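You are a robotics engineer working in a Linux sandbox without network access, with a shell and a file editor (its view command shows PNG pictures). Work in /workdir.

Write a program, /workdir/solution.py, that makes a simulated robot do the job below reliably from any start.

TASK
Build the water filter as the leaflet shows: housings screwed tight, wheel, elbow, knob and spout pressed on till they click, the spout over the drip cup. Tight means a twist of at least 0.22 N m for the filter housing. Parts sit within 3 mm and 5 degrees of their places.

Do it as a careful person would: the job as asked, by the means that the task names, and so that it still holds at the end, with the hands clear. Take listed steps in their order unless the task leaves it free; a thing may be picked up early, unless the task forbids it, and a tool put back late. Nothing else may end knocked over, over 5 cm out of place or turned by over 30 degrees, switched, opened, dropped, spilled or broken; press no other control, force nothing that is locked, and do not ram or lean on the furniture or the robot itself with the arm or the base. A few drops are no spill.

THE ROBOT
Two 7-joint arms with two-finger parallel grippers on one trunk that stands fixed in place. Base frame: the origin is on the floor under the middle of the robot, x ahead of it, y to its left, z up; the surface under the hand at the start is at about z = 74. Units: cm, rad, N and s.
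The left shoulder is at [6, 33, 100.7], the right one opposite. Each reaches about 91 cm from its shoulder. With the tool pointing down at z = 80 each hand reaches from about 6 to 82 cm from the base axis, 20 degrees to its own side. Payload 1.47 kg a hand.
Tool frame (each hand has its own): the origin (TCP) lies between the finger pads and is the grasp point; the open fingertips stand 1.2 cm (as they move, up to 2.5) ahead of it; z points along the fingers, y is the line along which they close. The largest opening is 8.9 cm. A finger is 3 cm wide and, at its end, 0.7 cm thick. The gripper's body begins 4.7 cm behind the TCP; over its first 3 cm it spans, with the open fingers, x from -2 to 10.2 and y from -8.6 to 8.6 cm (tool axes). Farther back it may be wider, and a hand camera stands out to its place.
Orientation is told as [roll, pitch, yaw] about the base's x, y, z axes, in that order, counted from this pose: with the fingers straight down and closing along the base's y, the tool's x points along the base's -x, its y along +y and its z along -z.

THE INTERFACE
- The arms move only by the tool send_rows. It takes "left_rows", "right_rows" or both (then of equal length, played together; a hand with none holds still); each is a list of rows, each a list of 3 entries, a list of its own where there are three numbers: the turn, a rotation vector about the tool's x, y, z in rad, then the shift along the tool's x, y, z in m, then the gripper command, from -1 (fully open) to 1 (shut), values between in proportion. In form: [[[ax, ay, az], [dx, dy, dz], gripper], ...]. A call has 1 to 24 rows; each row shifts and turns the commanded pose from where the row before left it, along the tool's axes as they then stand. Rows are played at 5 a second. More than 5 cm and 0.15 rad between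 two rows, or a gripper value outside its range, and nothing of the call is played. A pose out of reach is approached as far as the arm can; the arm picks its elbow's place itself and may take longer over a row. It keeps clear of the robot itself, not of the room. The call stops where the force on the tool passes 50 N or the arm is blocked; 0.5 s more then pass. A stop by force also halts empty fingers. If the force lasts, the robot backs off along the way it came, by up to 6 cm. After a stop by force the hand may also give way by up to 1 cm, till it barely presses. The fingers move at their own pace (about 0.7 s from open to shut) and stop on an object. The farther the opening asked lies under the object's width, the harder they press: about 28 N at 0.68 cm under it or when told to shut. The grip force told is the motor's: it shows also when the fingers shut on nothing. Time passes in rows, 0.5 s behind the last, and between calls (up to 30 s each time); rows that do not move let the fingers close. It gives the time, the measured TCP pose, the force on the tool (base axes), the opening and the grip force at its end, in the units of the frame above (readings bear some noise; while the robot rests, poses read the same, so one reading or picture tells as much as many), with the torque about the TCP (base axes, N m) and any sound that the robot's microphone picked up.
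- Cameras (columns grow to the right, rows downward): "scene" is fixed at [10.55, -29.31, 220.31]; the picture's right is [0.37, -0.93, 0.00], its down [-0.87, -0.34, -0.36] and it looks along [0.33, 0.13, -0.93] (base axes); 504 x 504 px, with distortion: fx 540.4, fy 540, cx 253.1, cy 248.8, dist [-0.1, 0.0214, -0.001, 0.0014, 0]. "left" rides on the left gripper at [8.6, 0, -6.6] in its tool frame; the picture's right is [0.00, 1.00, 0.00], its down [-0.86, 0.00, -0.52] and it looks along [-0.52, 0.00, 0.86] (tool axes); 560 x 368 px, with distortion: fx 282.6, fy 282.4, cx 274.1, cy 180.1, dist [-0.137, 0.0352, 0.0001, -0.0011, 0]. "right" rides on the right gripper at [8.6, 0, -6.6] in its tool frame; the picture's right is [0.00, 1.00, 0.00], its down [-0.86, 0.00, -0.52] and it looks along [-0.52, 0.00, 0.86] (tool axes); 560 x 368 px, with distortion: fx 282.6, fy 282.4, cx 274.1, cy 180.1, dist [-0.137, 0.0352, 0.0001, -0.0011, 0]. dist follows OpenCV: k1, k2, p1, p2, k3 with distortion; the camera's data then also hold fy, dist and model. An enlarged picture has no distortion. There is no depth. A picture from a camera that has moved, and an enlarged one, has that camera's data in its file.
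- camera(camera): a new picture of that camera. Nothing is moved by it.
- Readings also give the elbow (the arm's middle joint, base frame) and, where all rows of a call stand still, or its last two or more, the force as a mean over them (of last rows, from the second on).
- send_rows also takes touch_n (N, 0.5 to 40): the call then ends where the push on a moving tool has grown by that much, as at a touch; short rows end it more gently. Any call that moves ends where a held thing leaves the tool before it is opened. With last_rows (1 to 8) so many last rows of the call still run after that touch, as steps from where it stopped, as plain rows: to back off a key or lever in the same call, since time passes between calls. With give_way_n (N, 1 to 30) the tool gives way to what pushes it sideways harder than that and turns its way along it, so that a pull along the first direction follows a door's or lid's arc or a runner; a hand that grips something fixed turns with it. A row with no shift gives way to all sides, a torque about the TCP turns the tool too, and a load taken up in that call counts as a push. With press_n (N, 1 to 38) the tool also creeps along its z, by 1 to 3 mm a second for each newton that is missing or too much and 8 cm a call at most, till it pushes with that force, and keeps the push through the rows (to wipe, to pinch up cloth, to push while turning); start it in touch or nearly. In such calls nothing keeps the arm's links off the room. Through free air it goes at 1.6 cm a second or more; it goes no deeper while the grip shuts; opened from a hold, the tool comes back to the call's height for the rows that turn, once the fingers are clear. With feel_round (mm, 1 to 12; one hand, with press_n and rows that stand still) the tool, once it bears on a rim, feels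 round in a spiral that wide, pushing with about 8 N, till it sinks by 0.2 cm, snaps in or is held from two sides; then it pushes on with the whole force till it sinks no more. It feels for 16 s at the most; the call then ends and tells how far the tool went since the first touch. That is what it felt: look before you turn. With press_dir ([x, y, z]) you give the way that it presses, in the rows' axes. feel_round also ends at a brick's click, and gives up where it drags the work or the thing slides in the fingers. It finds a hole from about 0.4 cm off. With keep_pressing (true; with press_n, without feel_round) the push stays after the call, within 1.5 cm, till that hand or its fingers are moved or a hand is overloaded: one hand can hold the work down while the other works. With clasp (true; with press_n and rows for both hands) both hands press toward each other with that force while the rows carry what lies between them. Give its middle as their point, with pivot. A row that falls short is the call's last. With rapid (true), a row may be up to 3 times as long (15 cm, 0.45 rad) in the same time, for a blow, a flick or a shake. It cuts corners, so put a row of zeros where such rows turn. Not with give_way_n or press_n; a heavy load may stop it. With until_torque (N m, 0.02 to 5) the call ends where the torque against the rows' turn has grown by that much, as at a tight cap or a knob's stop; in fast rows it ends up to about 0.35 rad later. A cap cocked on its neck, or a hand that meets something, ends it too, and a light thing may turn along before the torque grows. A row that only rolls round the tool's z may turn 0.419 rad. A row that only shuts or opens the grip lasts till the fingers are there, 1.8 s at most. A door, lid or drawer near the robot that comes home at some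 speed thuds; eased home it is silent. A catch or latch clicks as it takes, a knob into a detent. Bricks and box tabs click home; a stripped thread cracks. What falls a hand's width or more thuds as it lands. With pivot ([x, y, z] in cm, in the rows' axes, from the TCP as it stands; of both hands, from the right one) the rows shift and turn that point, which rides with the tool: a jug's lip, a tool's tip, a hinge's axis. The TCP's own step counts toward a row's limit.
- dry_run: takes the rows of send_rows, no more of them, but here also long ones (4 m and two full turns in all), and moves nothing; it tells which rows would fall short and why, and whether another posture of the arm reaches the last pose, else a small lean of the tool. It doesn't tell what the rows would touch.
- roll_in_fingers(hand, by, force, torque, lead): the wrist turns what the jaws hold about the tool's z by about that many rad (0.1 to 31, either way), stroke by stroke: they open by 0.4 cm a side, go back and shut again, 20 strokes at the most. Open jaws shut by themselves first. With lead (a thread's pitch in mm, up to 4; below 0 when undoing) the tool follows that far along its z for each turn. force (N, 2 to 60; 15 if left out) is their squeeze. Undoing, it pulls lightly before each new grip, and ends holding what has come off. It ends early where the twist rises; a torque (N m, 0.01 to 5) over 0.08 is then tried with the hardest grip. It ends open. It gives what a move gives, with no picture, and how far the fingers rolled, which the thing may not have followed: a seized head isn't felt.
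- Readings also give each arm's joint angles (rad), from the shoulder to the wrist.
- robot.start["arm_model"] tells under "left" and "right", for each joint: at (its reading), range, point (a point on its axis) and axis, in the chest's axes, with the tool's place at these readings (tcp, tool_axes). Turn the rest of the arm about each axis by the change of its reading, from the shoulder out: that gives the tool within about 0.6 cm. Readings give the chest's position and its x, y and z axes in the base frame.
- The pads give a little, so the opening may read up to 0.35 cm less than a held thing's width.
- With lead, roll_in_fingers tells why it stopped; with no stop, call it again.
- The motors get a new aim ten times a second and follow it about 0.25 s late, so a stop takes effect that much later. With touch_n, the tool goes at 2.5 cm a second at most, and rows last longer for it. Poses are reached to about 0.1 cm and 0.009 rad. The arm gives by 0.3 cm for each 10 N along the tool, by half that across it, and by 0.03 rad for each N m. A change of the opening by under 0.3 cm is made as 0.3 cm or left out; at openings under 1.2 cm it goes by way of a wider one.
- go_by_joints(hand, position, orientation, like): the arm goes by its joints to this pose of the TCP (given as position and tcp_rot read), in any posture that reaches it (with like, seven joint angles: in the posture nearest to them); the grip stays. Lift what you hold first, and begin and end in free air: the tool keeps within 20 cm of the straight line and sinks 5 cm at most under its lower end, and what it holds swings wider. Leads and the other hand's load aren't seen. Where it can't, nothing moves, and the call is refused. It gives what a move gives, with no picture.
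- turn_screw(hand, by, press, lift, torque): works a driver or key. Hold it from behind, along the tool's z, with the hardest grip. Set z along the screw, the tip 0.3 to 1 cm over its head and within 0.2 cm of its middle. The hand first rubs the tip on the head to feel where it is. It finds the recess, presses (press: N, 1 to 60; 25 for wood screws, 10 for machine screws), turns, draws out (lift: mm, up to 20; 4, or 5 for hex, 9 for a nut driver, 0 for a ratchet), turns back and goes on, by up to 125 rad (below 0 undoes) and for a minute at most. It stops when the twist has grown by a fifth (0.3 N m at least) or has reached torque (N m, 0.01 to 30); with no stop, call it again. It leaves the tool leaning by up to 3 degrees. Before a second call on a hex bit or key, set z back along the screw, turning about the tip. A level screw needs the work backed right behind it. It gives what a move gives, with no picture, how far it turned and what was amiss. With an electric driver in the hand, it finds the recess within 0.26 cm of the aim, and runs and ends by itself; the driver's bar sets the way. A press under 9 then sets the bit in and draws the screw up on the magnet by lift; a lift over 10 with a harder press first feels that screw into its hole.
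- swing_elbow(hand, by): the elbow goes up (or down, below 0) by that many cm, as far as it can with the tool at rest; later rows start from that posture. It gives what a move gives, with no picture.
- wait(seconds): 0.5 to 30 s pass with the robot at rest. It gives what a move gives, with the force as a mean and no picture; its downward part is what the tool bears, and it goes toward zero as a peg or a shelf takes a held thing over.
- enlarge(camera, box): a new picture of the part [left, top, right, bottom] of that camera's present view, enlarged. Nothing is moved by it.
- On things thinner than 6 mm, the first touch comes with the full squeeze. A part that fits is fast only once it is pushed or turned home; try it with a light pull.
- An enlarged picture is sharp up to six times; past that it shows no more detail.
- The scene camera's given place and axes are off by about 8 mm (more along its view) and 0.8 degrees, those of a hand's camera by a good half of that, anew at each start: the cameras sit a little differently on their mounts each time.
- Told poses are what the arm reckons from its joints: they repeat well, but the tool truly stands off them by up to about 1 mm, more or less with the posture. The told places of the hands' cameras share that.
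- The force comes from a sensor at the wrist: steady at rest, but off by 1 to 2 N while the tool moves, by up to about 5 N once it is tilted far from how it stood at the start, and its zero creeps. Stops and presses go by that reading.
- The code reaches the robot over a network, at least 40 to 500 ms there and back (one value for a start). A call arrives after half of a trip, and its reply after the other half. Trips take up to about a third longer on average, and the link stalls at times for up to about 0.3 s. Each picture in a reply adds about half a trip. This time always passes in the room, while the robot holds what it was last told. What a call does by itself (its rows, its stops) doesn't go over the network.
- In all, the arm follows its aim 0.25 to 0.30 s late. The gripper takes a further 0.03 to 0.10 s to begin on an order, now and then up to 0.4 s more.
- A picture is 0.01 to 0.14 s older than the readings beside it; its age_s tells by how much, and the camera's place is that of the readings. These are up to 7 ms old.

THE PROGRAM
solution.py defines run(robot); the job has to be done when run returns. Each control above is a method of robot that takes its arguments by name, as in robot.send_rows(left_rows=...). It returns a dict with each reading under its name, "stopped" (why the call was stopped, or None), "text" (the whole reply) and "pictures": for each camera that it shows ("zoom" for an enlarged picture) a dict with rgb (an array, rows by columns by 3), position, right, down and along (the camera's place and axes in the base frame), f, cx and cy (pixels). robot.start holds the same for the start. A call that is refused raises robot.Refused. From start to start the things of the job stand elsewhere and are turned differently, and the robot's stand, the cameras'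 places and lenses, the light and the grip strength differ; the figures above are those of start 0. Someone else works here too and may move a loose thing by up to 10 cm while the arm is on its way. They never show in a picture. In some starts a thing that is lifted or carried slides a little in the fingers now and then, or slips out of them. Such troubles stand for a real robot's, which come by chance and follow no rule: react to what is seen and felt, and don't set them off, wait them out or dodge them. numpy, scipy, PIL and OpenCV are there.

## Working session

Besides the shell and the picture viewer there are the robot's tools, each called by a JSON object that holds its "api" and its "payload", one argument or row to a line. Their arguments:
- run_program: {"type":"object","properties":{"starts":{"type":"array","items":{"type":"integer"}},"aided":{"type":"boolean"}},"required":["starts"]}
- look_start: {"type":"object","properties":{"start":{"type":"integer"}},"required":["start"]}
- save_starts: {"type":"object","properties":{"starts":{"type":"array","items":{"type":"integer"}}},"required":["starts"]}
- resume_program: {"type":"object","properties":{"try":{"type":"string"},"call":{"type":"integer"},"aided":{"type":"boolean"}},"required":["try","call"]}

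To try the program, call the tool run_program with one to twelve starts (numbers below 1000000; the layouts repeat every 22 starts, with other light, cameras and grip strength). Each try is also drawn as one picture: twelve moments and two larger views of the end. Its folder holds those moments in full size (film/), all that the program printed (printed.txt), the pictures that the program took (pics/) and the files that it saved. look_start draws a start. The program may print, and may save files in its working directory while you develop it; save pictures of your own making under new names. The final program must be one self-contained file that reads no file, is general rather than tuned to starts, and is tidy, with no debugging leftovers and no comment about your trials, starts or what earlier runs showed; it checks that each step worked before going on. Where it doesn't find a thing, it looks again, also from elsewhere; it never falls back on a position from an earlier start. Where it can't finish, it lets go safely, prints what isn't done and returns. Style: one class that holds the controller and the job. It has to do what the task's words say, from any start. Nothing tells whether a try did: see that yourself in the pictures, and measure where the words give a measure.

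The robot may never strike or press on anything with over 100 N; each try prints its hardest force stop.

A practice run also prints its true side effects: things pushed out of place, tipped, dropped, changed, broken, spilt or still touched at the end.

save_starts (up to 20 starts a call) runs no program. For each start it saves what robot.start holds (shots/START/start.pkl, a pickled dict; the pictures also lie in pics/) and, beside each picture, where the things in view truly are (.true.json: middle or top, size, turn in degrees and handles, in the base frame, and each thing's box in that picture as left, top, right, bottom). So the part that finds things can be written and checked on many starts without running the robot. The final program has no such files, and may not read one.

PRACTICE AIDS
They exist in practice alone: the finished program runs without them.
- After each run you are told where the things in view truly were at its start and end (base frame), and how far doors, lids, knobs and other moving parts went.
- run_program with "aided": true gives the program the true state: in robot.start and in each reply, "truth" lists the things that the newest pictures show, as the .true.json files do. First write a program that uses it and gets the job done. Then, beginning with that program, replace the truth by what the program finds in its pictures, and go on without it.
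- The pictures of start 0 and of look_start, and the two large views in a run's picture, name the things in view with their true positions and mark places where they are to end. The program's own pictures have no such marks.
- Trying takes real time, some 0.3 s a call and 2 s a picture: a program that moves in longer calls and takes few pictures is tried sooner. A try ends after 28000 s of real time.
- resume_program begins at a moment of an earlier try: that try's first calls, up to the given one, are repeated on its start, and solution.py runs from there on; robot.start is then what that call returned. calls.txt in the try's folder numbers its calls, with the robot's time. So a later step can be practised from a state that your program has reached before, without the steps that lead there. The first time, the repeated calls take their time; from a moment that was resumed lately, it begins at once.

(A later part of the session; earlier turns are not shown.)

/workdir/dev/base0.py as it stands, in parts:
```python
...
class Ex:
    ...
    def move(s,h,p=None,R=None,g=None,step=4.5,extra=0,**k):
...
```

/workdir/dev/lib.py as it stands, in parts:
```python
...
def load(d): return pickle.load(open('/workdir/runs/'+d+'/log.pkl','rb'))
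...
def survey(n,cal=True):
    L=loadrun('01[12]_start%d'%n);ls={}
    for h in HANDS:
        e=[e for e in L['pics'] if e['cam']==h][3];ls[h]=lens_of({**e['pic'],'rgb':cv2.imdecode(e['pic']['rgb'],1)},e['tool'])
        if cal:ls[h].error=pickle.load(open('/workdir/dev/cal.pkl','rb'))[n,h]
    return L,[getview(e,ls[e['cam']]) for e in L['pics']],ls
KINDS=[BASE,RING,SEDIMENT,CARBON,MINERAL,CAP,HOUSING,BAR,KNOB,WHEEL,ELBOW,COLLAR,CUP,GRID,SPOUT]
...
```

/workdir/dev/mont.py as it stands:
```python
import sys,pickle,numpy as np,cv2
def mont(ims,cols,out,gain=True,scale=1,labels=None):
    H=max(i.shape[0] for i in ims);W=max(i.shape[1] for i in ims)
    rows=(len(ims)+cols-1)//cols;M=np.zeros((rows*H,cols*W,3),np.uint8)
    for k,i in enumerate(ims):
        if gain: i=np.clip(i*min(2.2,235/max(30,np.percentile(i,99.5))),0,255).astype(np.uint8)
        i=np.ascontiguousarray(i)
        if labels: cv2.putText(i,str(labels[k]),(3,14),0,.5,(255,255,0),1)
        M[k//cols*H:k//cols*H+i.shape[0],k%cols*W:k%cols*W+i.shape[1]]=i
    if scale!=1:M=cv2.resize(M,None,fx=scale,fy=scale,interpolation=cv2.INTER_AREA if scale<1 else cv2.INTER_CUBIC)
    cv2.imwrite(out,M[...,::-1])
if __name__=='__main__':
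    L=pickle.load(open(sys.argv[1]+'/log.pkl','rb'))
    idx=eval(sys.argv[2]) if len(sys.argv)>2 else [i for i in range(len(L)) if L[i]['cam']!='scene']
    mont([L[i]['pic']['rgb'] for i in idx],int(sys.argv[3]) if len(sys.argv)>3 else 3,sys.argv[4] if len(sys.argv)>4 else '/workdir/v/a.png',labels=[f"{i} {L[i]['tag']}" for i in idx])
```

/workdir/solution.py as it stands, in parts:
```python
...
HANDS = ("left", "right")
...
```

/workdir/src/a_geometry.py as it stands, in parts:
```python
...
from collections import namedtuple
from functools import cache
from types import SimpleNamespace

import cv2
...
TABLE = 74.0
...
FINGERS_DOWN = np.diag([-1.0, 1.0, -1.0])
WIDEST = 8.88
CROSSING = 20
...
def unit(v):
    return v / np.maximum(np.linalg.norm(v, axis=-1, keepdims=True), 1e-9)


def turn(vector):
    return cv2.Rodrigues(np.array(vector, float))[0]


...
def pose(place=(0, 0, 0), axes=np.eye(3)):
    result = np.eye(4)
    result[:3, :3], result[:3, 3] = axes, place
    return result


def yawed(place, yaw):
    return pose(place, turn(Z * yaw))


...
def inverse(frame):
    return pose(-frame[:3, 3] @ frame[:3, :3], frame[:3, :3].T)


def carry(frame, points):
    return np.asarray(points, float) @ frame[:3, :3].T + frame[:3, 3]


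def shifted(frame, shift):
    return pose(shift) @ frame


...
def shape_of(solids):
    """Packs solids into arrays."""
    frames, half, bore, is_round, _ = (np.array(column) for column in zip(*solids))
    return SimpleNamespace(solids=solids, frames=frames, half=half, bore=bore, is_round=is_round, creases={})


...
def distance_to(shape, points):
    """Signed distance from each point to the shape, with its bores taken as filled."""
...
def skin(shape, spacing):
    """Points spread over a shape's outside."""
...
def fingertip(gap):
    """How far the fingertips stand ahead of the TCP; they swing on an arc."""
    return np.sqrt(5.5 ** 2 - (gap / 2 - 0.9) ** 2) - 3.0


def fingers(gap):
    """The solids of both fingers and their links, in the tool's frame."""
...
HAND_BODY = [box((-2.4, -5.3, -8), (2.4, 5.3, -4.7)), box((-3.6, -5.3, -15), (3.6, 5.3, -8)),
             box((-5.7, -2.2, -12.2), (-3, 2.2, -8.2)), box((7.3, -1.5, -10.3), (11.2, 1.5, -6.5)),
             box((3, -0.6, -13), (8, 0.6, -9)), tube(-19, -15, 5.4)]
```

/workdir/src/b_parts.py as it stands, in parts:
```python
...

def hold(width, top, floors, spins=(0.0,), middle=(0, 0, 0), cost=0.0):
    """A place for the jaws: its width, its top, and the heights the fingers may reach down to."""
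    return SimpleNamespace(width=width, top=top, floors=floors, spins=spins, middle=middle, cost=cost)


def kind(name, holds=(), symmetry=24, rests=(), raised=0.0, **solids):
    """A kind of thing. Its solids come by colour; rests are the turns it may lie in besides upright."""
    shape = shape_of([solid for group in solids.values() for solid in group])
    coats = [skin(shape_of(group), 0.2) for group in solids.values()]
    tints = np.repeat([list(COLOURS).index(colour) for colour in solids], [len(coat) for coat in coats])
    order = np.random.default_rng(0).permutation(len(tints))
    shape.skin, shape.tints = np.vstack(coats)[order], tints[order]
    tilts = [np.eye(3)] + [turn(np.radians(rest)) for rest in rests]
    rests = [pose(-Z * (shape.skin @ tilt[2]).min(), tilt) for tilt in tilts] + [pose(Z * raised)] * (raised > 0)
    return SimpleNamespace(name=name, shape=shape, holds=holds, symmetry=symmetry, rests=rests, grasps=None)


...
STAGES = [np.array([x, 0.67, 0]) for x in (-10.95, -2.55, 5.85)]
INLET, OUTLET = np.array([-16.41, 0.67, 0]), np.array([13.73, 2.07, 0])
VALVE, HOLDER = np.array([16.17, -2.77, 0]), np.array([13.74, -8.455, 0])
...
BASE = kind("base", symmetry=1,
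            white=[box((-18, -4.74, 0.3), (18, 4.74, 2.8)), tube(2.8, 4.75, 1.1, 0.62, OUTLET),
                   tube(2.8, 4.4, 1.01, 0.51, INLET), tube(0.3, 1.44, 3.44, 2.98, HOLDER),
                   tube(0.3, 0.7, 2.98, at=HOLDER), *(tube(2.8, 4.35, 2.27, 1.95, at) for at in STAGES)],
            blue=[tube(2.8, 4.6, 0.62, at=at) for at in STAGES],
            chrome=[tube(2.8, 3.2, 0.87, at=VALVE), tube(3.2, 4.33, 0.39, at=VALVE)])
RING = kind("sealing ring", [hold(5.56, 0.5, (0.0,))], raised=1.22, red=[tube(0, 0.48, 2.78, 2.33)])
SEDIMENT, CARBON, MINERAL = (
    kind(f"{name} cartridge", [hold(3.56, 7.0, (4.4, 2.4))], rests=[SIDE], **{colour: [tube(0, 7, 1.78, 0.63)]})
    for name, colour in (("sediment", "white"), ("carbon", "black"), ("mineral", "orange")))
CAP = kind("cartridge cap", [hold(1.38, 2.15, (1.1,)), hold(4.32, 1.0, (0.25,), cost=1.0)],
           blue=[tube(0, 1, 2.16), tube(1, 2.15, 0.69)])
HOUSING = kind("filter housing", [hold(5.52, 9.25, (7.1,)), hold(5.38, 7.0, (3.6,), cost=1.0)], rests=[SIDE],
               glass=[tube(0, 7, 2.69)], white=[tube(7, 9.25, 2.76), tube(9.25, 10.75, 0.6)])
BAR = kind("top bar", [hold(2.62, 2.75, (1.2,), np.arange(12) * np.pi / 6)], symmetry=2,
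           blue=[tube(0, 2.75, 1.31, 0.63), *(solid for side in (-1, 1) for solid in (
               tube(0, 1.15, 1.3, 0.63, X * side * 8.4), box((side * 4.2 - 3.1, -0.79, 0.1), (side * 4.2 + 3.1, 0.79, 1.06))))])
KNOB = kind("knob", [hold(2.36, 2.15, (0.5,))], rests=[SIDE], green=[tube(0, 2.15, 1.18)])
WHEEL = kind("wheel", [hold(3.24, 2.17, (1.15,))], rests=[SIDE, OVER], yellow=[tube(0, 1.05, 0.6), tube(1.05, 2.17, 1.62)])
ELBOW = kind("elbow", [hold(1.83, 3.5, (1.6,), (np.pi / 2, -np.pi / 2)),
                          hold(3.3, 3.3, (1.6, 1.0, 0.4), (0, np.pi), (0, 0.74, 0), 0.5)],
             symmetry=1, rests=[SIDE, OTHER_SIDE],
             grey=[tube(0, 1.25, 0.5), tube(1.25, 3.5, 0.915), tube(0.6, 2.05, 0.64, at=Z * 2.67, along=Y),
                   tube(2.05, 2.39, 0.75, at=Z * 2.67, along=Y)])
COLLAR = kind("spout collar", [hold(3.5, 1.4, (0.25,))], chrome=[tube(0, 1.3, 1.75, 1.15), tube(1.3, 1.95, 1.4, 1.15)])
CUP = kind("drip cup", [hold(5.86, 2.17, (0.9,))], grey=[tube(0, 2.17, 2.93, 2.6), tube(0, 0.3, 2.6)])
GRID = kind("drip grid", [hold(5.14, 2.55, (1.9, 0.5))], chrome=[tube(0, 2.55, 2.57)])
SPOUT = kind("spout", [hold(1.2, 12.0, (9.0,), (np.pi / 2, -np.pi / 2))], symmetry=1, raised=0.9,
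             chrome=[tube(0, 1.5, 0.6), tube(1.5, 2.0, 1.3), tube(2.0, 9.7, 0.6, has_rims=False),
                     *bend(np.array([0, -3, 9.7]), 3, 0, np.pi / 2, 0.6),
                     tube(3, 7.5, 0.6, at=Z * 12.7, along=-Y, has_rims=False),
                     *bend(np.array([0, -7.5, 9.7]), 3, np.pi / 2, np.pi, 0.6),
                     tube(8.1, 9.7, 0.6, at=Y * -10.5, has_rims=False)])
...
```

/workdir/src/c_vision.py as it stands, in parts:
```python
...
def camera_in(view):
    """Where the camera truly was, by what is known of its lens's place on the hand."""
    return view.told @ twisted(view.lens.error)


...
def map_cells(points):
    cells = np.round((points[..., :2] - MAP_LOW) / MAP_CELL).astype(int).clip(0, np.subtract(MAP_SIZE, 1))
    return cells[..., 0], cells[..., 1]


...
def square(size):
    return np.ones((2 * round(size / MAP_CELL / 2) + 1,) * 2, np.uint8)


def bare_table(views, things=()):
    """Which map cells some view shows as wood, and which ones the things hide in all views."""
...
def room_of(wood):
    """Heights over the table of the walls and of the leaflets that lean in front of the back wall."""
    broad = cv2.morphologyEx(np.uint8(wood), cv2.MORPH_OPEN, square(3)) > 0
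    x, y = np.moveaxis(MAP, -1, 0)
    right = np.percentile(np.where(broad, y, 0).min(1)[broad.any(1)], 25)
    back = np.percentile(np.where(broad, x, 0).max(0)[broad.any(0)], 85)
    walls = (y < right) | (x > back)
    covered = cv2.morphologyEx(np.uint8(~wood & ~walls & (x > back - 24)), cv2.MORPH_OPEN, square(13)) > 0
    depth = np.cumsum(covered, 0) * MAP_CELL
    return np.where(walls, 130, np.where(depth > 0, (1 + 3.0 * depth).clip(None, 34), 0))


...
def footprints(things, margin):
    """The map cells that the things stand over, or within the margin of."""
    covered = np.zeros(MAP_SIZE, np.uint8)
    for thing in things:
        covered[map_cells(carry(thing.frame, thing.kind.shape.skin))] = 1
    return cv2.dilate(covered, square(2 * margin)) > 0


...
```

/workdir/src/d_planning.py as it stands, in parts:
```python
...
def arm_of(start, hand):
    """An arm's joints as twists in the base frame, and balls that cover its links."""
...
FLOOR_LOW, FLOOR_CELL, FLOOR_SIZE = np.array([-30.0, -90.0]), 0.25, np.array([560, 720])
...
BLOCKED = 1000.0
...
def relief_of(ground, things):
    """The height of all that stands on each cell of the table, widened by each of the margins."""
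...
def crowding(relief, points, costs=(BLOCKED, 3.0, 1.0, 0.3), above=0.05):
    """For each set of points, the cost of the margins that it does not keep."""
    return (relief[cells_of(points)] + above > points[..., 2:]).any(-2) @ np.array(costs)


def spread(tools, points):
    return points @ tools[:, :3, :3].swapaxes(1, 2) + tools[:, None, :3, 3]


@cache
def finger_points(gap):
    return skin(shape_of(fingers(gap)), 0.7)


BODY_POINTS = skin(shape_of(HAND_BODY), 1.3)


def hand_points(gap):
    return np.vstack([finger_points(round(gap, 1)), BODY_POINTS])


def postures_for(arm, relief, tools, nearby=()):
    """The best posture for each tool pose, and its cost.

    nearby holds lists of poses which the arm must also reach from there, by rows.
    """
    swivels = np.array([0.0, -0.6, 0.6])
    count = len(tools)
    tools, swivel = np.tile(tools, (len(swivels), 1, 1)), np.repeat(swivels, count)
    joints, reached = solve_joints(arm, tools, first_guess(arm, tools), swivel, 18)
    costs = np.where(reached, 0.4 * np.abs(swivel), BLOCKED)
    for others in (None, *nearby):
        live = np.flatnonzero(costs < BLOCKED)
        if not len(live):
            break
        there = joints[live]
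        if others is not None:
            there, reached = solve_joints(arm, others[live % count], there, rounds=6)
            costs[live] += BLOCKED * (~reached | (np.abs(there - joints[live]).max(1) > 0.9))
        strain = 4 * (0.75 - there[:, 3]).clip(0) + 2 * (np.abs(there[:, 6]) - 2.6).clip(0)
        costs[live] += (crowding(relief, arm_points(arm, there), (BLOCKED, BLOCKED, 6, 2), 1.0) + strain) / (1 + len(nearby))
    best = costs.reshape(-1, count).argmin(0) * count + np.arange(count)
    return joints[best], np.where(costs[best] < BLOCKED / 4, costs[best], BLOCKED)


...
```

```bash
cd /workdir/dev && cat > t11.py <<'E'
from lib import *
L,V,ls=survey(22)
def tri2(vs,uv):
    A=np.zeros((3,3));b=np.zeros(3)
    for v,u in zip(vs,uv):
        n=cv2.undistortPoints(((np.array(u,float)-v.middle)/v.focal).reshape(1,1,2),np.eye(3),np.array(v.dist)).ravel();C=camera_in(v);d=unit(C[:3,:3]@np.r_[n,1]);M=np.eye(3)-np.outer(d,d);A+=M;b+=M@C[:3,3]
    return np.linalg.solve(A,b)
print('foot right',tri2([V[1],V[2]],[(857-560,147),(1395-1120,177)]))
print('top right',tri2([V[1],V[2]],[(700-560,-30),(1626-1120,246)]))
print('4',tri2([V[1],V[2]],[(628-560,81),(1600-1120,157)]))
print('8',tri2([V[1],V[2]],[(712-560,135),(1507-1120,110)]))
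print('3',tri2([V[1],V[2]],[(563-560,160),(1640-1120,50)]))
E
python t11.py; grep -h -o '"name": "[^"]*"' ../shots/*/pics/*.true.json | sort | uniq -c; python -c "
import json;d=json.load(open('/workdir/shots/0/pics/000_scene.true.json'));print(json.dumps(d)[:1200])"
```

```text
foot right [ 79.942 -34.514  74.054]
top right [ 92.836 -34.303  99.852]
4 [ 92.467 -24.205  95.971]
8 [ 91.566 -22.919  83.655]
3 [ 93.182 -13.849  95.834]
     60 "name": "carbon cartridge"
    180 "name": "cartridge cap"
     60 "name": "drip cup"
     60 "name": "drip grid"
    120 "name": "filter housing"
     60 "name": "mineral cartridge"
    180 "name": "sealing ring"
     60 "name": "sediment cartridge"
     60 "name": "spout collar"
     60 "name": "top bar"
     60 "name": "water filter base"
{"time_s": 0.0, "things": [{"name": "water filter base", "centre": [62.9, -14.2, 76.4], "size": [36.0, 16.6, 4.8], "yaw": -86.0, "tilt": 0, "foot_top_z": [74.0, 78.8], "box": [215, 215, 343, 292]}, {"name": "sealing ring", "centre": [47.8, 28.2, 75.4], "size": [5.5, 5.5, 0.5], "yaw": 95.0, "tilt": 0, "foot_top_z": [75.2, 75.7], "box": [111, 246, 131, 263]}, {"name": "sediment cartridge", "centre": [92.6, 25.4, 77.5], "size": [3.5, 3.5, 7.0], "yaw": 107.0, "tilt": 0, "foot_top_z": [74.0, 81.0], "box": [184, 120, 198, 142]}, {"name": "cartridge cap", "centre": [86.9, -40.4, 75.1], "size": [4.3, 4.3, 2.2], "yaw": -107.0, "tilt": 0, "foot_top_z": [74.0, 76.2], "box": [378, 212, 393, 227]}, {"name": "sealing ring", "centre": [48.5, 20.7, 75.4], "size": [5.5, 5.5, 0.5], "yaw": 95.0, "tilt": 0, "foot_top_z": [75.2, 75.7], "box": [135, 252, 154, 270]}, {"name": "carbon cartridge", "centre": [46.1, -0.8, 77.5], "size": [3.5, 3.5, 7.0], "yaw": 16.0, "tilt": 0, "foot_top_z": [74.0, 81.0], "box": [202, 282,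 216, 302]}, {"name": "cartridge cap", "centre": [48.0, -47.4, 75.1], "size": [4.3, 4.3, 2.2], "yaw": -41.0, "tilt": 0, "foot_top_z": [74.0, 76.2], "box": [362, 340, 378, 357]}, {"name": "se
```

```bash
cd /workdir && python - <<'E'
p='src/b_parts.py';s=open(p).read()
s=s.replace('''def hold(width, top, floors, spins=(0.0,), middle=(0, 0, 0), cost=0.0):
    """A place for the jaws: its width, its top, and the heights the fingers may reach down to."""
    return SimpleNamespace(width=width, top=top, floors=floors, spins=spins, middle=middle, cost=cost)
''','''def hold(width, span, floors, spins=(0.0,), middle=(0, 0, 0), cost=0.0):
    """A place for the jaws: its width, the heights it spans, and those the fingers may reach down to."""
    return SimpleNamespace(width=width, span=span, floors=floors, spins=spins, middle=np.array(middle), cost=cost)
''')
for a,b in [('hold(5.56, 0.5,','hold(5.56, (0, 0.5),'),('hold(3.56, 7.0,','hold(3.56, (2.4, 7),'),('hold(1.38, 2.15,','hold(1.38, (1.1, 2.15),'),('hold(4.32, 1.0,','hold(4.32, (0.25, 1),'),
 ('hold(5.52, 9.25,','hold(5.52, (7.1, 9.25),'),('hold(5.38, 7.0,','hold(5.38, (3.6, 7),'),('hold(2.62, 2.75,','hold(2.62, (1.2, 2.75),'),('hold(2.36, 2.15,','hold(2.36, (0.5, 2.15),'),
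 ('hold(3.24, 2.17,','hold(3.24, (1.15, 2.17),'),('hold(1.83, 3.5,','hold(1.83, (1.6, 3.5),'),('hold(3.3, 3.3,','hold(3.3, (2.0, 3.35),'),('hold(3.5, 1.4,','hold(3.5, (0.25, 1.3),'),
 ('hold(5.86, 2.17,','hold(5.86, (0.9, 2.17),'),('hold(5.14, 2.55,','hold(5.14, (1.7, 2.55),'),('hold(1.2, 12.0,','hold(1.2, (8.5, 11),'),
 ('(0, 0.74, 0), 0.5)]','(0, 0.74, 0), 0.5)]'),(', rests=rests, grasps=None)',', rests=rests)'),
 ('    return SimpleNamespace(name=name, shape=shape, holds=holds, symmetry=symmetry, rests=rests)','    return SimpleNamespace(name=name, shape=shape, symmetry=symmetry, rests=rests, grasps=grasps_of(shape, holds))')]:
    assert a in s,a
    s=s.replace(a,b)
s=s.replace('''def kind(name,''','''def grasps_of(shape, holds):
    """The tool poses in which a shape can be gripped, by how far they lean from its axis."""
    grasps = []
    for hold, lean, back in product(holds, np.radians(np.arange(-90, 91, 15)), (0, 0.75, 1.5)):
        side, tip, axes = 1 if lean >= 0 else -1, fingertip(hold.width), turn(Y * lean) @ FINGERS_DOWN
        for (rank, floor), spin in product(enumerate(hold.floors), hold.spins):
            corner = np.array([side * (1.55 * np.cos(2 * lean) + back), 0, floor])
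            tool = pose(corner - axes @ [-1.55 * side, 0, tip], axes)
            x, _, z = carry(inverse(tool), np.outer(np.linspace(*hold.span, 20), Z)).T
            covered = np.mean((np.abs(x) < 1.3) & (z < tip) & (z > tip - 4.3))
            tool = yawed(hold.middle, spin) @ tool
            if covered > 0.45 and distance_to(shape, carry(tool, hand_points(hold.width + 0.3)[::2])).min() > 0:
                cost = hold.cost + 0.5 * rank + 2 * abs(lean) + 0.3 * (side < 0) + 0.5 * back + 2 * (1 - covered)
                grasps.append(SimpleNamespace(tool=tool, width=hold.width, lean=abs(lean), cost=cost))
    return sorted(grasps, key=lambda grasp: grasp.cost)


def kind(name,''')
s=s.replace("by how far they lean from its axis","the best first")
open(p,'w').write(s)
p='src/d_planning.py';s=open(p).read()
blk=s[s.index('@cache\ndef finger_points'):s.index('def postures_for')]
s=s.replace(blk,'');open(p,'w').write(s)
p='src/a_geometry.py';s=open(p).read()
s=s.replace('from functools import cache\n','from functools import cache\nfrom itertools import product\n')
s+='''BODY_POINTS = skin(shape_of(HAND_BODY), 1.3)


@cache
def hand_points(gap):
    return np.vstack([skin(shape_of(fingers(gap)), 0.7), BODY_POINTS])
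'''
open(p,'w').write(s)
E
cat >> src/d_planning.py <<'E'


# ---------------------------------------------------------------- choosing grasps

HOVER = 7.0


def turns_of(kind):
    """The turns about its own axis that leave a thing the same."""
    return np.array([yawed((0, 0, 0), 2 * np.pi * index / kind.symmetry) for index in range(kind.symmetry)])


def reach_for(arm, relief, frames, grasps, plays, rise):
    """For each grasp, the best of the frames to use it at: its cost, its index and the posture above it.

    The jaws are to have room when open by each of the plays, the wider ones only if that can be.
    """
    tools = np.array([frames @ grasp.tool for grasp in grasps])
    costs = BLOCKED * ((np.abs(tools[..., 2, 1]) > 0.1) | (tools[..., 2, 2] > 0.1) | (arm.side * tools[..., 1, 3] < -CROSSING))
    costs += 1.5 * (1 + tools[..., 2, 2])
    for grasp, row, there in zip(grasps, costs, tools):
        for play, worst in zip(plays, (BLOCKED, BLOCKED, 4.0)):
            live = row < BLOCKED
            points = spread(there[live], hand_points(min(grasp.width + play, WIDEST)))
            row[live] += np.minimum(crowding(relief, points, (BLOCKED, 1.5, 0.4, 0.1)), worst)
            row[live] += crowding(relief, points[:, -len(BODY_POINTS):], (0, BLOCKED, 1.5, 0.3), 0.5)
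    live, joints = costs < BLOCKED, np.zeros((*costs.shape, 7))
    if live.any():
        joints[live], strain = postures_for(arm, relief, shifted(tools[live], Z * rise), [tools[live]])
        costs[live] += strain
    best = costs.argmin(1)
    return costs.min(1), best, joints[np.arange(len(grasps)), best]


def best_move(arms, thing, here, goals, there, rise, most_lean=np.pi):
    """The best way for one hand to take a thing from where it is to one of the goals, or None.

    here and there are the reliefs that hold at both ends.
    """
    frames, moves = thing.frame @ turns_of(thing.kind), []
    grasps = [grasp for grasp in thing.kind.grasps if grasp.lean <= most_lean]
    for first in range(0, len(grasps), 8):
        batch = grasps[first:first + 8]
        if moves and min(move.cost for move in moves) < batch[0].cost + 3:
            break
        for hand, arm in arms.items():
            taking, starts, postures = reach_for(arm, here, frames, batch, (0, 1.0, 2.4), HOVER)
            live = np.flatnonzero(taking < BLOCKED)
            if len(live):
                leaving, ends, _ = reach_for(arm, there, goals, [batch[index] for index in live], (0, 0.7), rise)
                moves += [SimpleNamespace(cost=batch[index].cost + taking[index] + cost, hand=hand, grasp=batch[index],
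                                          frame=frames[starts[index]], joints=postures[index], goal=goals[end])
                          for index, cost, end in zip(live, leaving, ends) if cost < BLOCKED]
    return min(moves, key=lambda move: move.cost, default=None)


def ground_of(views, things, room):
    """The heights of the table and of all on it that is not of the kit."""
    wood, hidden_cells = bare_table(views, things)
    unknown = cv2.morphologyEx(np.uint8(~wood & ~hidden_cells & ~footprints(things, 1.0)), cv2.MORPH_OPEN, square(2.5))
    unknown = (unknown > 0) & (MAP[..., 0] > 34) | (MAP[..., 1] > 44) & (MAP[..., 0] > 48)
    heights = np.float32(np.maximum(room, 11 * unknown))
    cells = FLOOR_LOW + FLOOR_CELL * (np.moveaxis(np.indices(FLOOR_SIZE), 0, -1) + 0.5)
    return TABLE + heights[map_cells(cells)]
E
cd dev && cat > t12.py <<'E'
from lib import *
NUM={RING.name:3,CAP.name:3,HOUSING.name:3}
ST=[[BASE],[BAR,RING,CAP,MINERAL,KNOB,WHEEL,HOUSING],[CUP,SEDIMENT,CARBON,GRID,COLLAR],[ELBOW,SPOUT]]
det={**pickle.load(open('deta.pkl','rb')),**pickle.load(open('detb.pkl','rb'))}
ims=[];G={}
for n in range(22,42):
    L,V,ls=survey(n);H=room_of(bare_table(V)[0])
    things=[SimpleNamespace(kind=k,frame=f) for k in KINDS for f,_ in det[n,k.name]]
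    g=ground_of(V,things,H);G[n]=g
    r=relief_of(g,things)[...,0][200:550,80:640]-74
    im=cv2.applyColorMap(np.uint8((r/14).clip(0,1)**.6*255),cv2.COLORMAP_VIRIDIS)[::-1,::-1,::-1];ims.append(im)
mont(ims,4,'/workdir/v/a.png',gain=False,labels=list(range(22,42)),scale=.75)
pickle.dump(G,open('ground.pkl','wb'))
for k in KINDS:print(k.name,len(k.grasps))
E
time python t12.py
```

```text
base 0
sealing ring 8
sediment cartridge 44
carbon cartridge 44
mineral cartridge 44
cartridge cap 32
filter housing 60
top bar 300
knob 28
wheel 18
elbow 256
spout collar 18
drip cup 24
drip grid 38
spout 47
real	0m14.831s
user	0m18.560s
sys	0m0.204s
```

View /workdir/v/a.png

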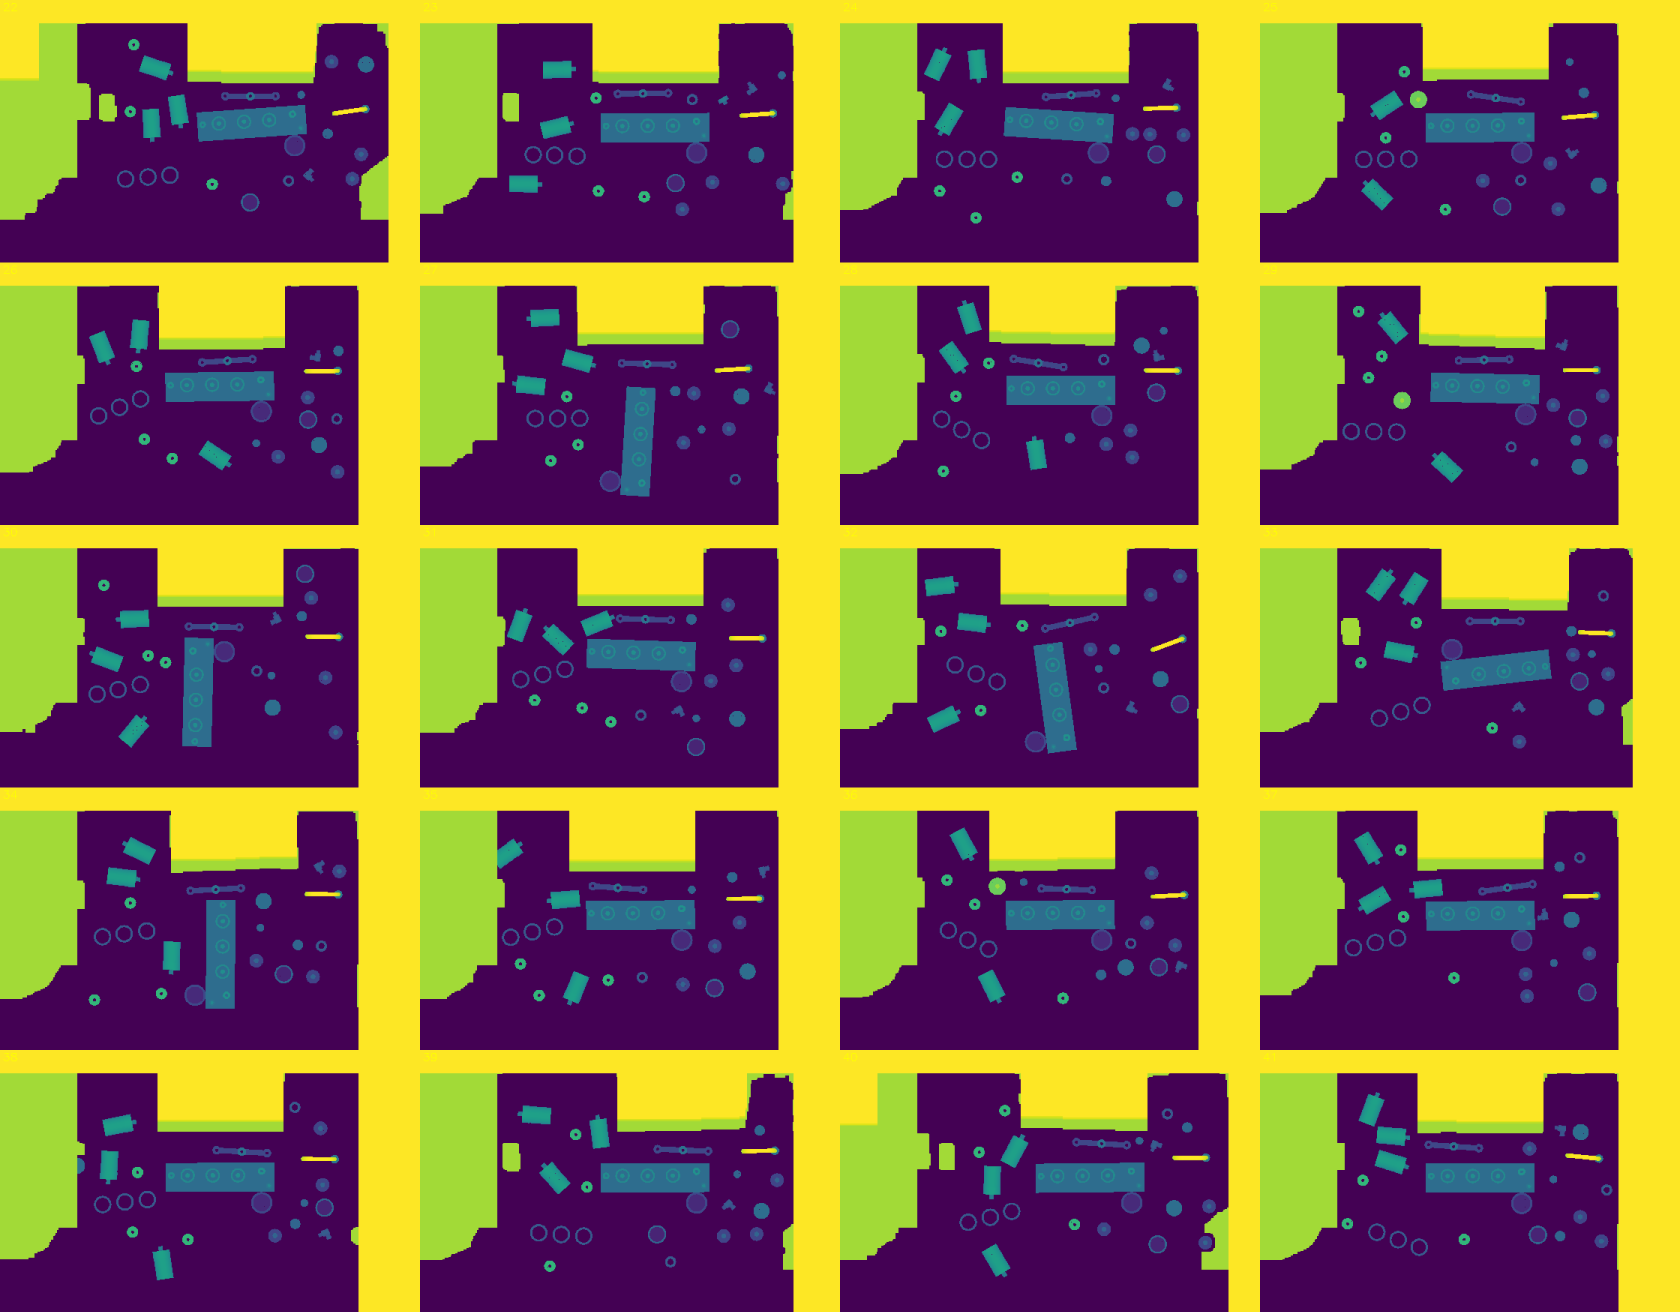

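```bash
cd /workdir && cat >> src/b_parts.py <<'E'

Seat = namedtuple("Seat", "kind frame depth push")


def seat(kind, at, height, depth, push=0):
    """A part's place on the base, how deep it goes in there, and the push that takes it home."""
    return Seat(kind, pose(at + Z * height), depth, push)


SEATS = [*(seat(RING, at, 2.8, 1.55) for at in STAGES),
         *(seat(kind, at, 2.8, 1.8) for kind, at in zip((SEDIMENT, CARBON, MINERAL), STAGES)),
         *(seat(CAP, at, 9.2, 0.6) for at in STAGES),
         *(seat(HOUSING, at, 3.3, 8.0) for at in STAGES),
         seat(BAR, STAGES[1], 12.55, 1.5), seat(KNOB, VALVE, 3.2, 1.13, 25), seat(ELBOW, INLET, 3.15, 1.25, 25),
         seat(WHEEL, STAGES[1], 14.25, 1.05, 25), seat(COLLAR, OUTLET, 2.8, 1.95), seat(CUP, HOLDER, 0.7, 0.74),
         seat(GRID, HOLDER, 1.0, 1.87), seat(SPOUT, OUTLET, 3.25, 1.5, 25)]
E
sed -i 's/(1 + 3.0 \* depth).clip(None, 34)/(1 + 2.5 * depth).clip(None, 30)/' src/c_vision.py
sed -i 's/(MAP\[..., 1\] > 44) & (MAP\[..., 0\] > 48)/(MAP[..., 1] > 46) \& (MAP[..., 0] > 48) \& ~footprints(things, 2.5)/' src/d_planning.py
cd dev && python t12.py >/dev/null && cat > t13.py <<'E'
from lib import *
det={**pickle.load(open('deta.pkl','rb')),**pickle.load(open('detb.pkl','rb'))};G=pickle.load(open('ground.pkl','rb'))
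st=pickle.load(open('/workdir/shots/0/start.pkl','rb'));arms={h:arm_of(st,h) for h in HANDS}
for n in eval(sys.argv[1]):
    things=[SimpleNamespace(kind=k,frame=f,done=False) for k in KINDS for f,_ in det[n,k.name]]
    B=things[0].frame;g=G[n];t0=time.time();print(n,end=': ')
    for s in SEATS:
        best=None
        for t in [t for t in things if t.kind is s.kind and not t.done]:
            r=relief_of(g,[o for o in things if o is not t])
            goals=shifted(B@s.frame,Z*.25)@turns_of(s.kind)
            if s.kind is ELBOW: goals=shifted(B@s.frame,Z*.25)@turns_of(RING)
            m=best_move(arms,t,r,goals,r,s.depth+2.5)
            if m and(best is None or m.cost<best[0].cost):best=m,t
        if best: m,t=best;print('%s %s%d/%.0f'%(s.kind.name.split()[-1][:3],m.hand[0],round(np.degrees(m.grasp.lean)),m.cost),end=', ')
        else: t=[t for t in things if t.kind is s.kind and not t.done][0];print(s.kind.name.upper(),t.frame[:2,3].round(),end=', ')
        t.frame=B@s.frame;t.done=True
    print('%.0fs'%(time.time()-t0))
E
(python t13.py "range(22,32)" > /tmp/a.txt & python t13.py "range(32,42)" > /tmp/b.txt; wait); cat /tmp/a.txt /tmp/b.txt
```

```text
22: rin l0/3, rin r0/3, rin r0/3, car l45/3, car r0/1, car l30/2, cap r0/0, cap r15/2, cap r30/6, hou r30/3, hou r30/5, FILTER HOUSING [86. 23.], TOP BAR [ 75. -13.], kno r15/3, elb r90/7, whe r0/1, col r0/3, cup r0/0, DRIP GRID [ 86. -52.], spo r15/2, 4s
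23: rin l0/3, rin l0/3, SEALING RING [56. 25.], car l0/1, car r0/1, car l15/1, cap r0/0, cap r0/0, cap r30/6, hou l30/3, hou l60/4, FILTER HOUSING [84. 29.], TOP BAR [76. -4.], kno r30/4, ELBOW [ 80. -40.], WHEEL [ 73. -32.], col r30/6, cup r0/0, gri r0/1, spo r15/2, 5s
24: rin l0/3, rin l0/3, SEALING RING [54. 35.], car l0/1, car l0/1, car l15/1, cap r15/1, cap r0/1, cap r15/2, hou l30/5, hou l60/8, FILTER HOUSING [82. 39.], TOP BAR [76. -7.], kno r15/2, ELBOW [ 78. -41.], whe r0/0, col r15/4, cup r0/0, DRIP GRID [ 41. -41.], spo r15/2, 4s
25: rin l0/3, rin l0/3, SEALING RING [54. 28.], car l45/4, car l0/1, car l15/1, cap l0/0, cap r0/0, cap r0/0, hou l0/0, hou l60/4, hou l75/6, TOP BAR [75. -9.], kno r30/3, ELBOW [ 57. -36.], whe r0/2, col r15/2, cup l0/0, DRIP GRID [ 46. -43.], spo r15/2, 5s
26: rin l0/3, rin l0/3, SEALING RING [62. 23.], car l0/1, car l0/1, car l15/1, cap r15/1, cap r0/0, cap r15/2, hou l30/3, hou l30/3, hou l30/3, TOP BAR [75. -6.], kno r0/1, ELBOW [ 78. -36.], WHEEL [ 78. -43.], col r15/3, cup r0/0, gri r0/0, spo r15/2, 4s
27: rin l0/3, rin l0/3, rin l0/3, car l0/1, car l0/1, car l0/1, cap r0/0, cap l0/0, cap r0/0, hou l90/6, FILTER HOUSING [76. 22.], FILTER HOUSING [89. 24.], bar r15/1, kno r0/1, ELBOW [ 64. -48.], whe r0/0, col r15/4, cup r15/3, gri r0/1, spo r0/1, 5s
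28: rin l0/3, rin l0/3, SEALING RING [55. 36.], car l0/1, car l0/1, car l15/1, cap l0/0, cap r0/0, cap r0/0, hou l30/3, hou l60/4, FILTER HOUSING [84. 25.], TOP BAR [74.  4.], kno r15/3, ELBOW [ 78. -35.], whe r0/0, col r15/4, cup r15/2, DRIP GRID [ 80. -31.], spo r15/2, 5s
29: rin l0/3, rin l0/3, SEALING RING [51. 24.], car l45/3, car l0/1, car l15/1, cap r15/1, cap r15/3, cap r30/3, hou l0/0, hou l30/3, FILTER HOUSING [82. 23.], TOP BAR [75. -5.], kno r0/1, ELBOW [ 82. -32.], whe r0/0, col r15/4, cup r0/0, gri r0/1, spo r15/2, 4s
30: rin l0/3, rin l0/3, rin l0/3, car l30/2, car l0/1, car l0/1, cap r0/0, cap r15/1, cap r15/2, hou l45/4, hou l60/5, hou l90/6, bar l15/1, kno r0/1, elb r75/6, whe r0/6, col l15/4, DRIP CUP [ 91. -32.], gri r0/0, spo r15/2, 4s
31: rin l0/3, rin l0/1, rin l0/3, car l0/1, car l0/1, car r0/1, cap r0/1, cap r0/0, cap r15/2, hou l75/4, hou l90/13, FILTER HOUSING [73. 15.], bar r15/8, kno r0/1, elb l90/6, whe r0/1, col r0/3, cup r0/0, gri r0/1, spo r15/2, 4s
32: rin l0/3, rin l0/3, rin l0/3, car l15/1, car l0/1, car l0/1, cap r0/0, cap r15/2, cap r60/7, hou l30/3, hou l75/6, FILTER HOUSING [87. 41.], bar r15/3, kno r0/1, elb r45/8, whe r0/0, col l15/2, cup r15/2, gri r0/1, spo r15/3, 4s
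33: rin r0/3, rin l0/3, rin l0/3, car l15/1, car l0/1, car l0/1, cap r0/0, cap r0/1, cap r0/1, hou l45/3, hou l45/4, FILTER HOUSING [84. 32.], bar l30/3, kno r15/2, elb r75/8, whe r30/9, col r15/5, cup r0/0, gri r0/1, spo r15/2, 4s
34: rin l0/3, rin l0/1, rin l0/3, car l0/1, car l0/1, car l0/1, cap l0/0, cap r0/0, CARTRIDGE CAP [ 80. -43.], hou r30/3, hou l75/6, FILTER HOUSING [84. 19.], bar l30/10, kno r0/1, ELBOW [ 79. -37.], whe r0/0, col r15/3, cup r0/0, gri r0/0, spo r15/2, 5s
35: rin l0/3, rin l0/3, SEALING RING [58. 40.], car l0/1, car l0/1, car r0/1, cap l0/0, cap r0/0, cap r0/1, hou r30/3, hou l60/4, FILTER HOUSING [83. 45.], TOP BAR [74.  4.], kno r15/2, ELBOW [ 77. -45.], whe r0/7, col r15/2, cup r0/0, gri r0/2, spo r15/2, 5s
36: rin l0/3, rin l0/3, SEALING RING [60. 34.], car l0/1, car l0/1, car l15/1, cap r15/1, cap r15/2, cap r15/9, hou l0/0, hou r30/3, FILTER HOUSING [93. 31.], TOP BAR [74. -6.], KNOB [76.  9.], ELBOW [ 46. -42.], whe r0/0, col r30/3, cup r0/0, gri r0/1, spo r15/3, 5s
37: rin l0/3, rin l0/3, SEALING RING [57. 24.], car l0/1, car l30/4, car l15/1, cap l0/0, cap l0/0, cap r15/1, hou l60/4, hou l60/4, hou l90/7, bar r45/8, kno r0/1, ELBOW [ 67. -25.], whe r15/9, col r15/4, cup r15/1, gri r0/2, spo r15/2, 5s
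38: rin l0/3, rin l0/3, SEALING RING [57. 28.], car l0/1, car l0/1, car l15/1, cap r15/1, cap r0/1, cap r15/3, hou l30/3, hou l30/3, FILTER HOUSING [81. 35.], TOP BAR [ 74. -11.], kno r0/1, ELBOW [ 46. -36.], whe r0/0, SPOUT COLLAR [ 88. -28.], cup r0/0, DRIP GRID [69. 44.], spo r15/2, 4s
39: rin l0/3, rin r0/3, SEALING RING [47. 30.], car l15/1, car l0/1, car l15/1, cap r0/0, cap r0/0, cap r15/2, hou l90/6, FILTER HOUSING [75. 10.], FILTER HOUSING [85. 27.], bar r0/9, kno r15/2, elb r60/9, WHEEL [ 81. -43.], col r0/3, cup r0/0, gri r0/1, spo r15/2, 4s
40: rin l0/3, rin r0/3, rin r0/3, car l0/1, car l15/1, car l45/4, cap l0/0, cap r15/2, cap r60/10, hou r30/3, hou r30/3, FILTER HOUSING [70. 14.], TOP BAR [ 76. -17.], kno r15/3, ELBOW [ 74. -34.], whe r30/5, col r30/4, cup r0/0, gri r0/1, spo r15/2, 4s
41: rin l0/1, rin l0/3, rin r0/3, car l0/1, car l0/1, car l15/1, cap r15/1, cap r0/1, cap r30/3, hou l60/4, FILTER HOUSING [79. 31.], FILTER HOUSING [83. 34.], TOP BAR [75.  5.], kno r0/1, ELBOW [ 82. -28.], whe r0/0, col r30/5, cup r0/0, DRIP GRID [ 80. -37.], spo r15/2, 4s
```

```bash
cd /workdir/dev && cat > t14.py <<'E'
from lib import *
det={**pickle.load(open('deta.pkl','rb')),**pickle.load(open('detb.pkl','rb'))};G=pickle.load(open('ground.pkl','rb'))
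st=pickle.load(open('/workdir/shots/0/start.pkl','rb'));arms={h:arm_of(st,h) for h in HANDS}
def pick(t,r):
    best=(BLOCKED,)
    for i in range(0,len(t.kind.grasps),16):
        b=t.kind.grasps[i:i+16]
        if best[0]<b[0].cost+2:break
        for h,a in arms.items():
            c=reach_for(a,r,t.frame@turns_of(t.kind),b,(0,1,2.4),HOVER)[0]+[g.cost for g in b]
            best=min(best,(c.min(),h[0],round(np.degrees(b[c.argmin()].lean))))
    return best
for n in eval(sys.argv[1]):
    things=[SimpleNamespace(kind=k,frame=f,done=False) for k in KINDS for f,_ in det[n,k.name]]
    B=things[0].frame;g=G[n];t0=time.time();print(n,end=': ')
    first={id(t):pick(t,relief_of(g,[o for o in things if o is not t])) for t in things[1:]}
    for s in SEATS:
        c=[(pick(t,relief_of(g,[o for o in things if o is not t])),i) for i,t in enumerate(things) if t.kind is s.kind and not t.done]
        p,i=min(c);t=things[i];f=first[id(t)]
        if p[0]>6.5: print(s.kind.name.split()[-1],t.frame[:2,3].round(),'early',*(['%.0f'%f[0],*f[1:]]),'late',*(['%.0f'%p[0],*p[1:]]),end='; ')
        t.frame=B@s.frame;t.done=True
    print()
E
(python t14.py "range(22,32)" > /tmp/a.txt & python t14.py "range(32,42)" > /tmp/b.txt; wait); cat /tmp/a.txt /tmp/b.txt
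```

```text
22: housing [86. 23.] early 1000 late 1000; bar [ 75. -13.] early 2 r 15 late 1000; 
23: housing [84. 29.] early 1000 late 1000; bar [76. -4.] early 2 r 15 late 1000; wheel [ 73. -32.] early 1000 late 1000; 
24: housing [72. 31.] early 7 l 60 late 7 l 60; housing [82. 39.] early 1000 late 1000; bar [76. -7.] early 2 r 15 late 1000; elbow [ 78. -41.] early 1000 late 1000; 
25: bar [75. -9.] early 1 r 15 late 1000; 
26: bar [75. -6.] early 2 r 15 late 1000; elbow [ 78. -36.] early 1000 late 1000; wheel [ 78. -43.] early 1000 late 1000; 
27: housing [76. 22.] early 10 r 30 late 1000; housing [89. 24.] early 1000 late 1000; elbow [ 64. -48.] early 1000 late 1000; 
28: housing [84. 25.] early 1000 late 1000; bar [74.  4.] early 1 l 15 late 1000; elbow [ 78. -35.] early 1000 late 1000; grid [ 80. -31.] early 1000 late 1000; 
29: housing [82. 23.] early 1000 late 1000; bar [75. -5.] early 2 r 15 late 1000; elbow [ 82. -32.] early 1000 late 1000; 
30: cup [ 91. -32.] early 1000 late 1000; 
31: housing [69. 38.] early 11 l 90 late 11 l 90; housing [73. 15.] early 1000 late 1000; bar [76. -5.] early 1 r 15 late 8 r 15; 
32: housing [87. 41.] early 1000 late 1000; 
33: housing [84. 32.] early 1000 late 1000; wheel [ 72. -34.] early 8 r 60 late 8 r 30; 
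34: cap [ 80. -43.] early 1000 late 1000; housing [84. 19.] early 1000 late 1000; bar [74. -2.] early 1 l 15 late 9 l 30; elbow [ 79. -37.] early 1000 late 1000; 
35: housing [83. 45.] early 1000 late 1000; bar [74.  4.] early 2 l 15 late 1000; elbow [ 77. -45.] early 1000 late 1000; wheel [ 78. -34.] early 7 r 0 late 7 r 0; 
36: cap [ 79. -34.] early 9 r 15 late 9 r 15; housing [93. 31.] early 1000 late 1000; bar [74. -6.] early 1 r 15 late 1000; knob [76.  9.] early 3 l 15 late 1000; elbow [ 46. -42.] early 1000 late 1000; 
37: bar [ 74. -12.] early 1 r 0 late 7 r 45; elbow [ 67. -25.] early 1000 late 1000; wheel [ 81. -30.] early 9 r 15 late 9 r 15; 
38: housing [81. 35.] early 1000 late 1000; bar [ 74. -11.] early 1 r 0 late 1000; collar [ 88. -28.] early 1000 late 1000; grid [69. 44.] early 1000 late 1000; 
39: housing [75. 10.] early 1000 late 1000; housing [85. 27.] early 1000 late 1000; bar [ 74. -18.] early 0 r 0 late 8 r 0; wheel [ 81. -43.] early 1000 late 1000; 
40: cap [ 43. -52.] early 9 r 60 late 9 r 60; bar [ 76. -17.] early 2 r 0 late 1000; elbow [ 74. -34.] early 1000 late 1000; 
41: housing [79. 31.] early 1000 late 1000; housing [83. 34.] early 1000 late 1000; bar [75.  5.] early 2 l 15 late 1000; elbow [ 82. -28.] early 1000 late 1000; grid [ 80. -37.] early 1000 late 1000; 
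```

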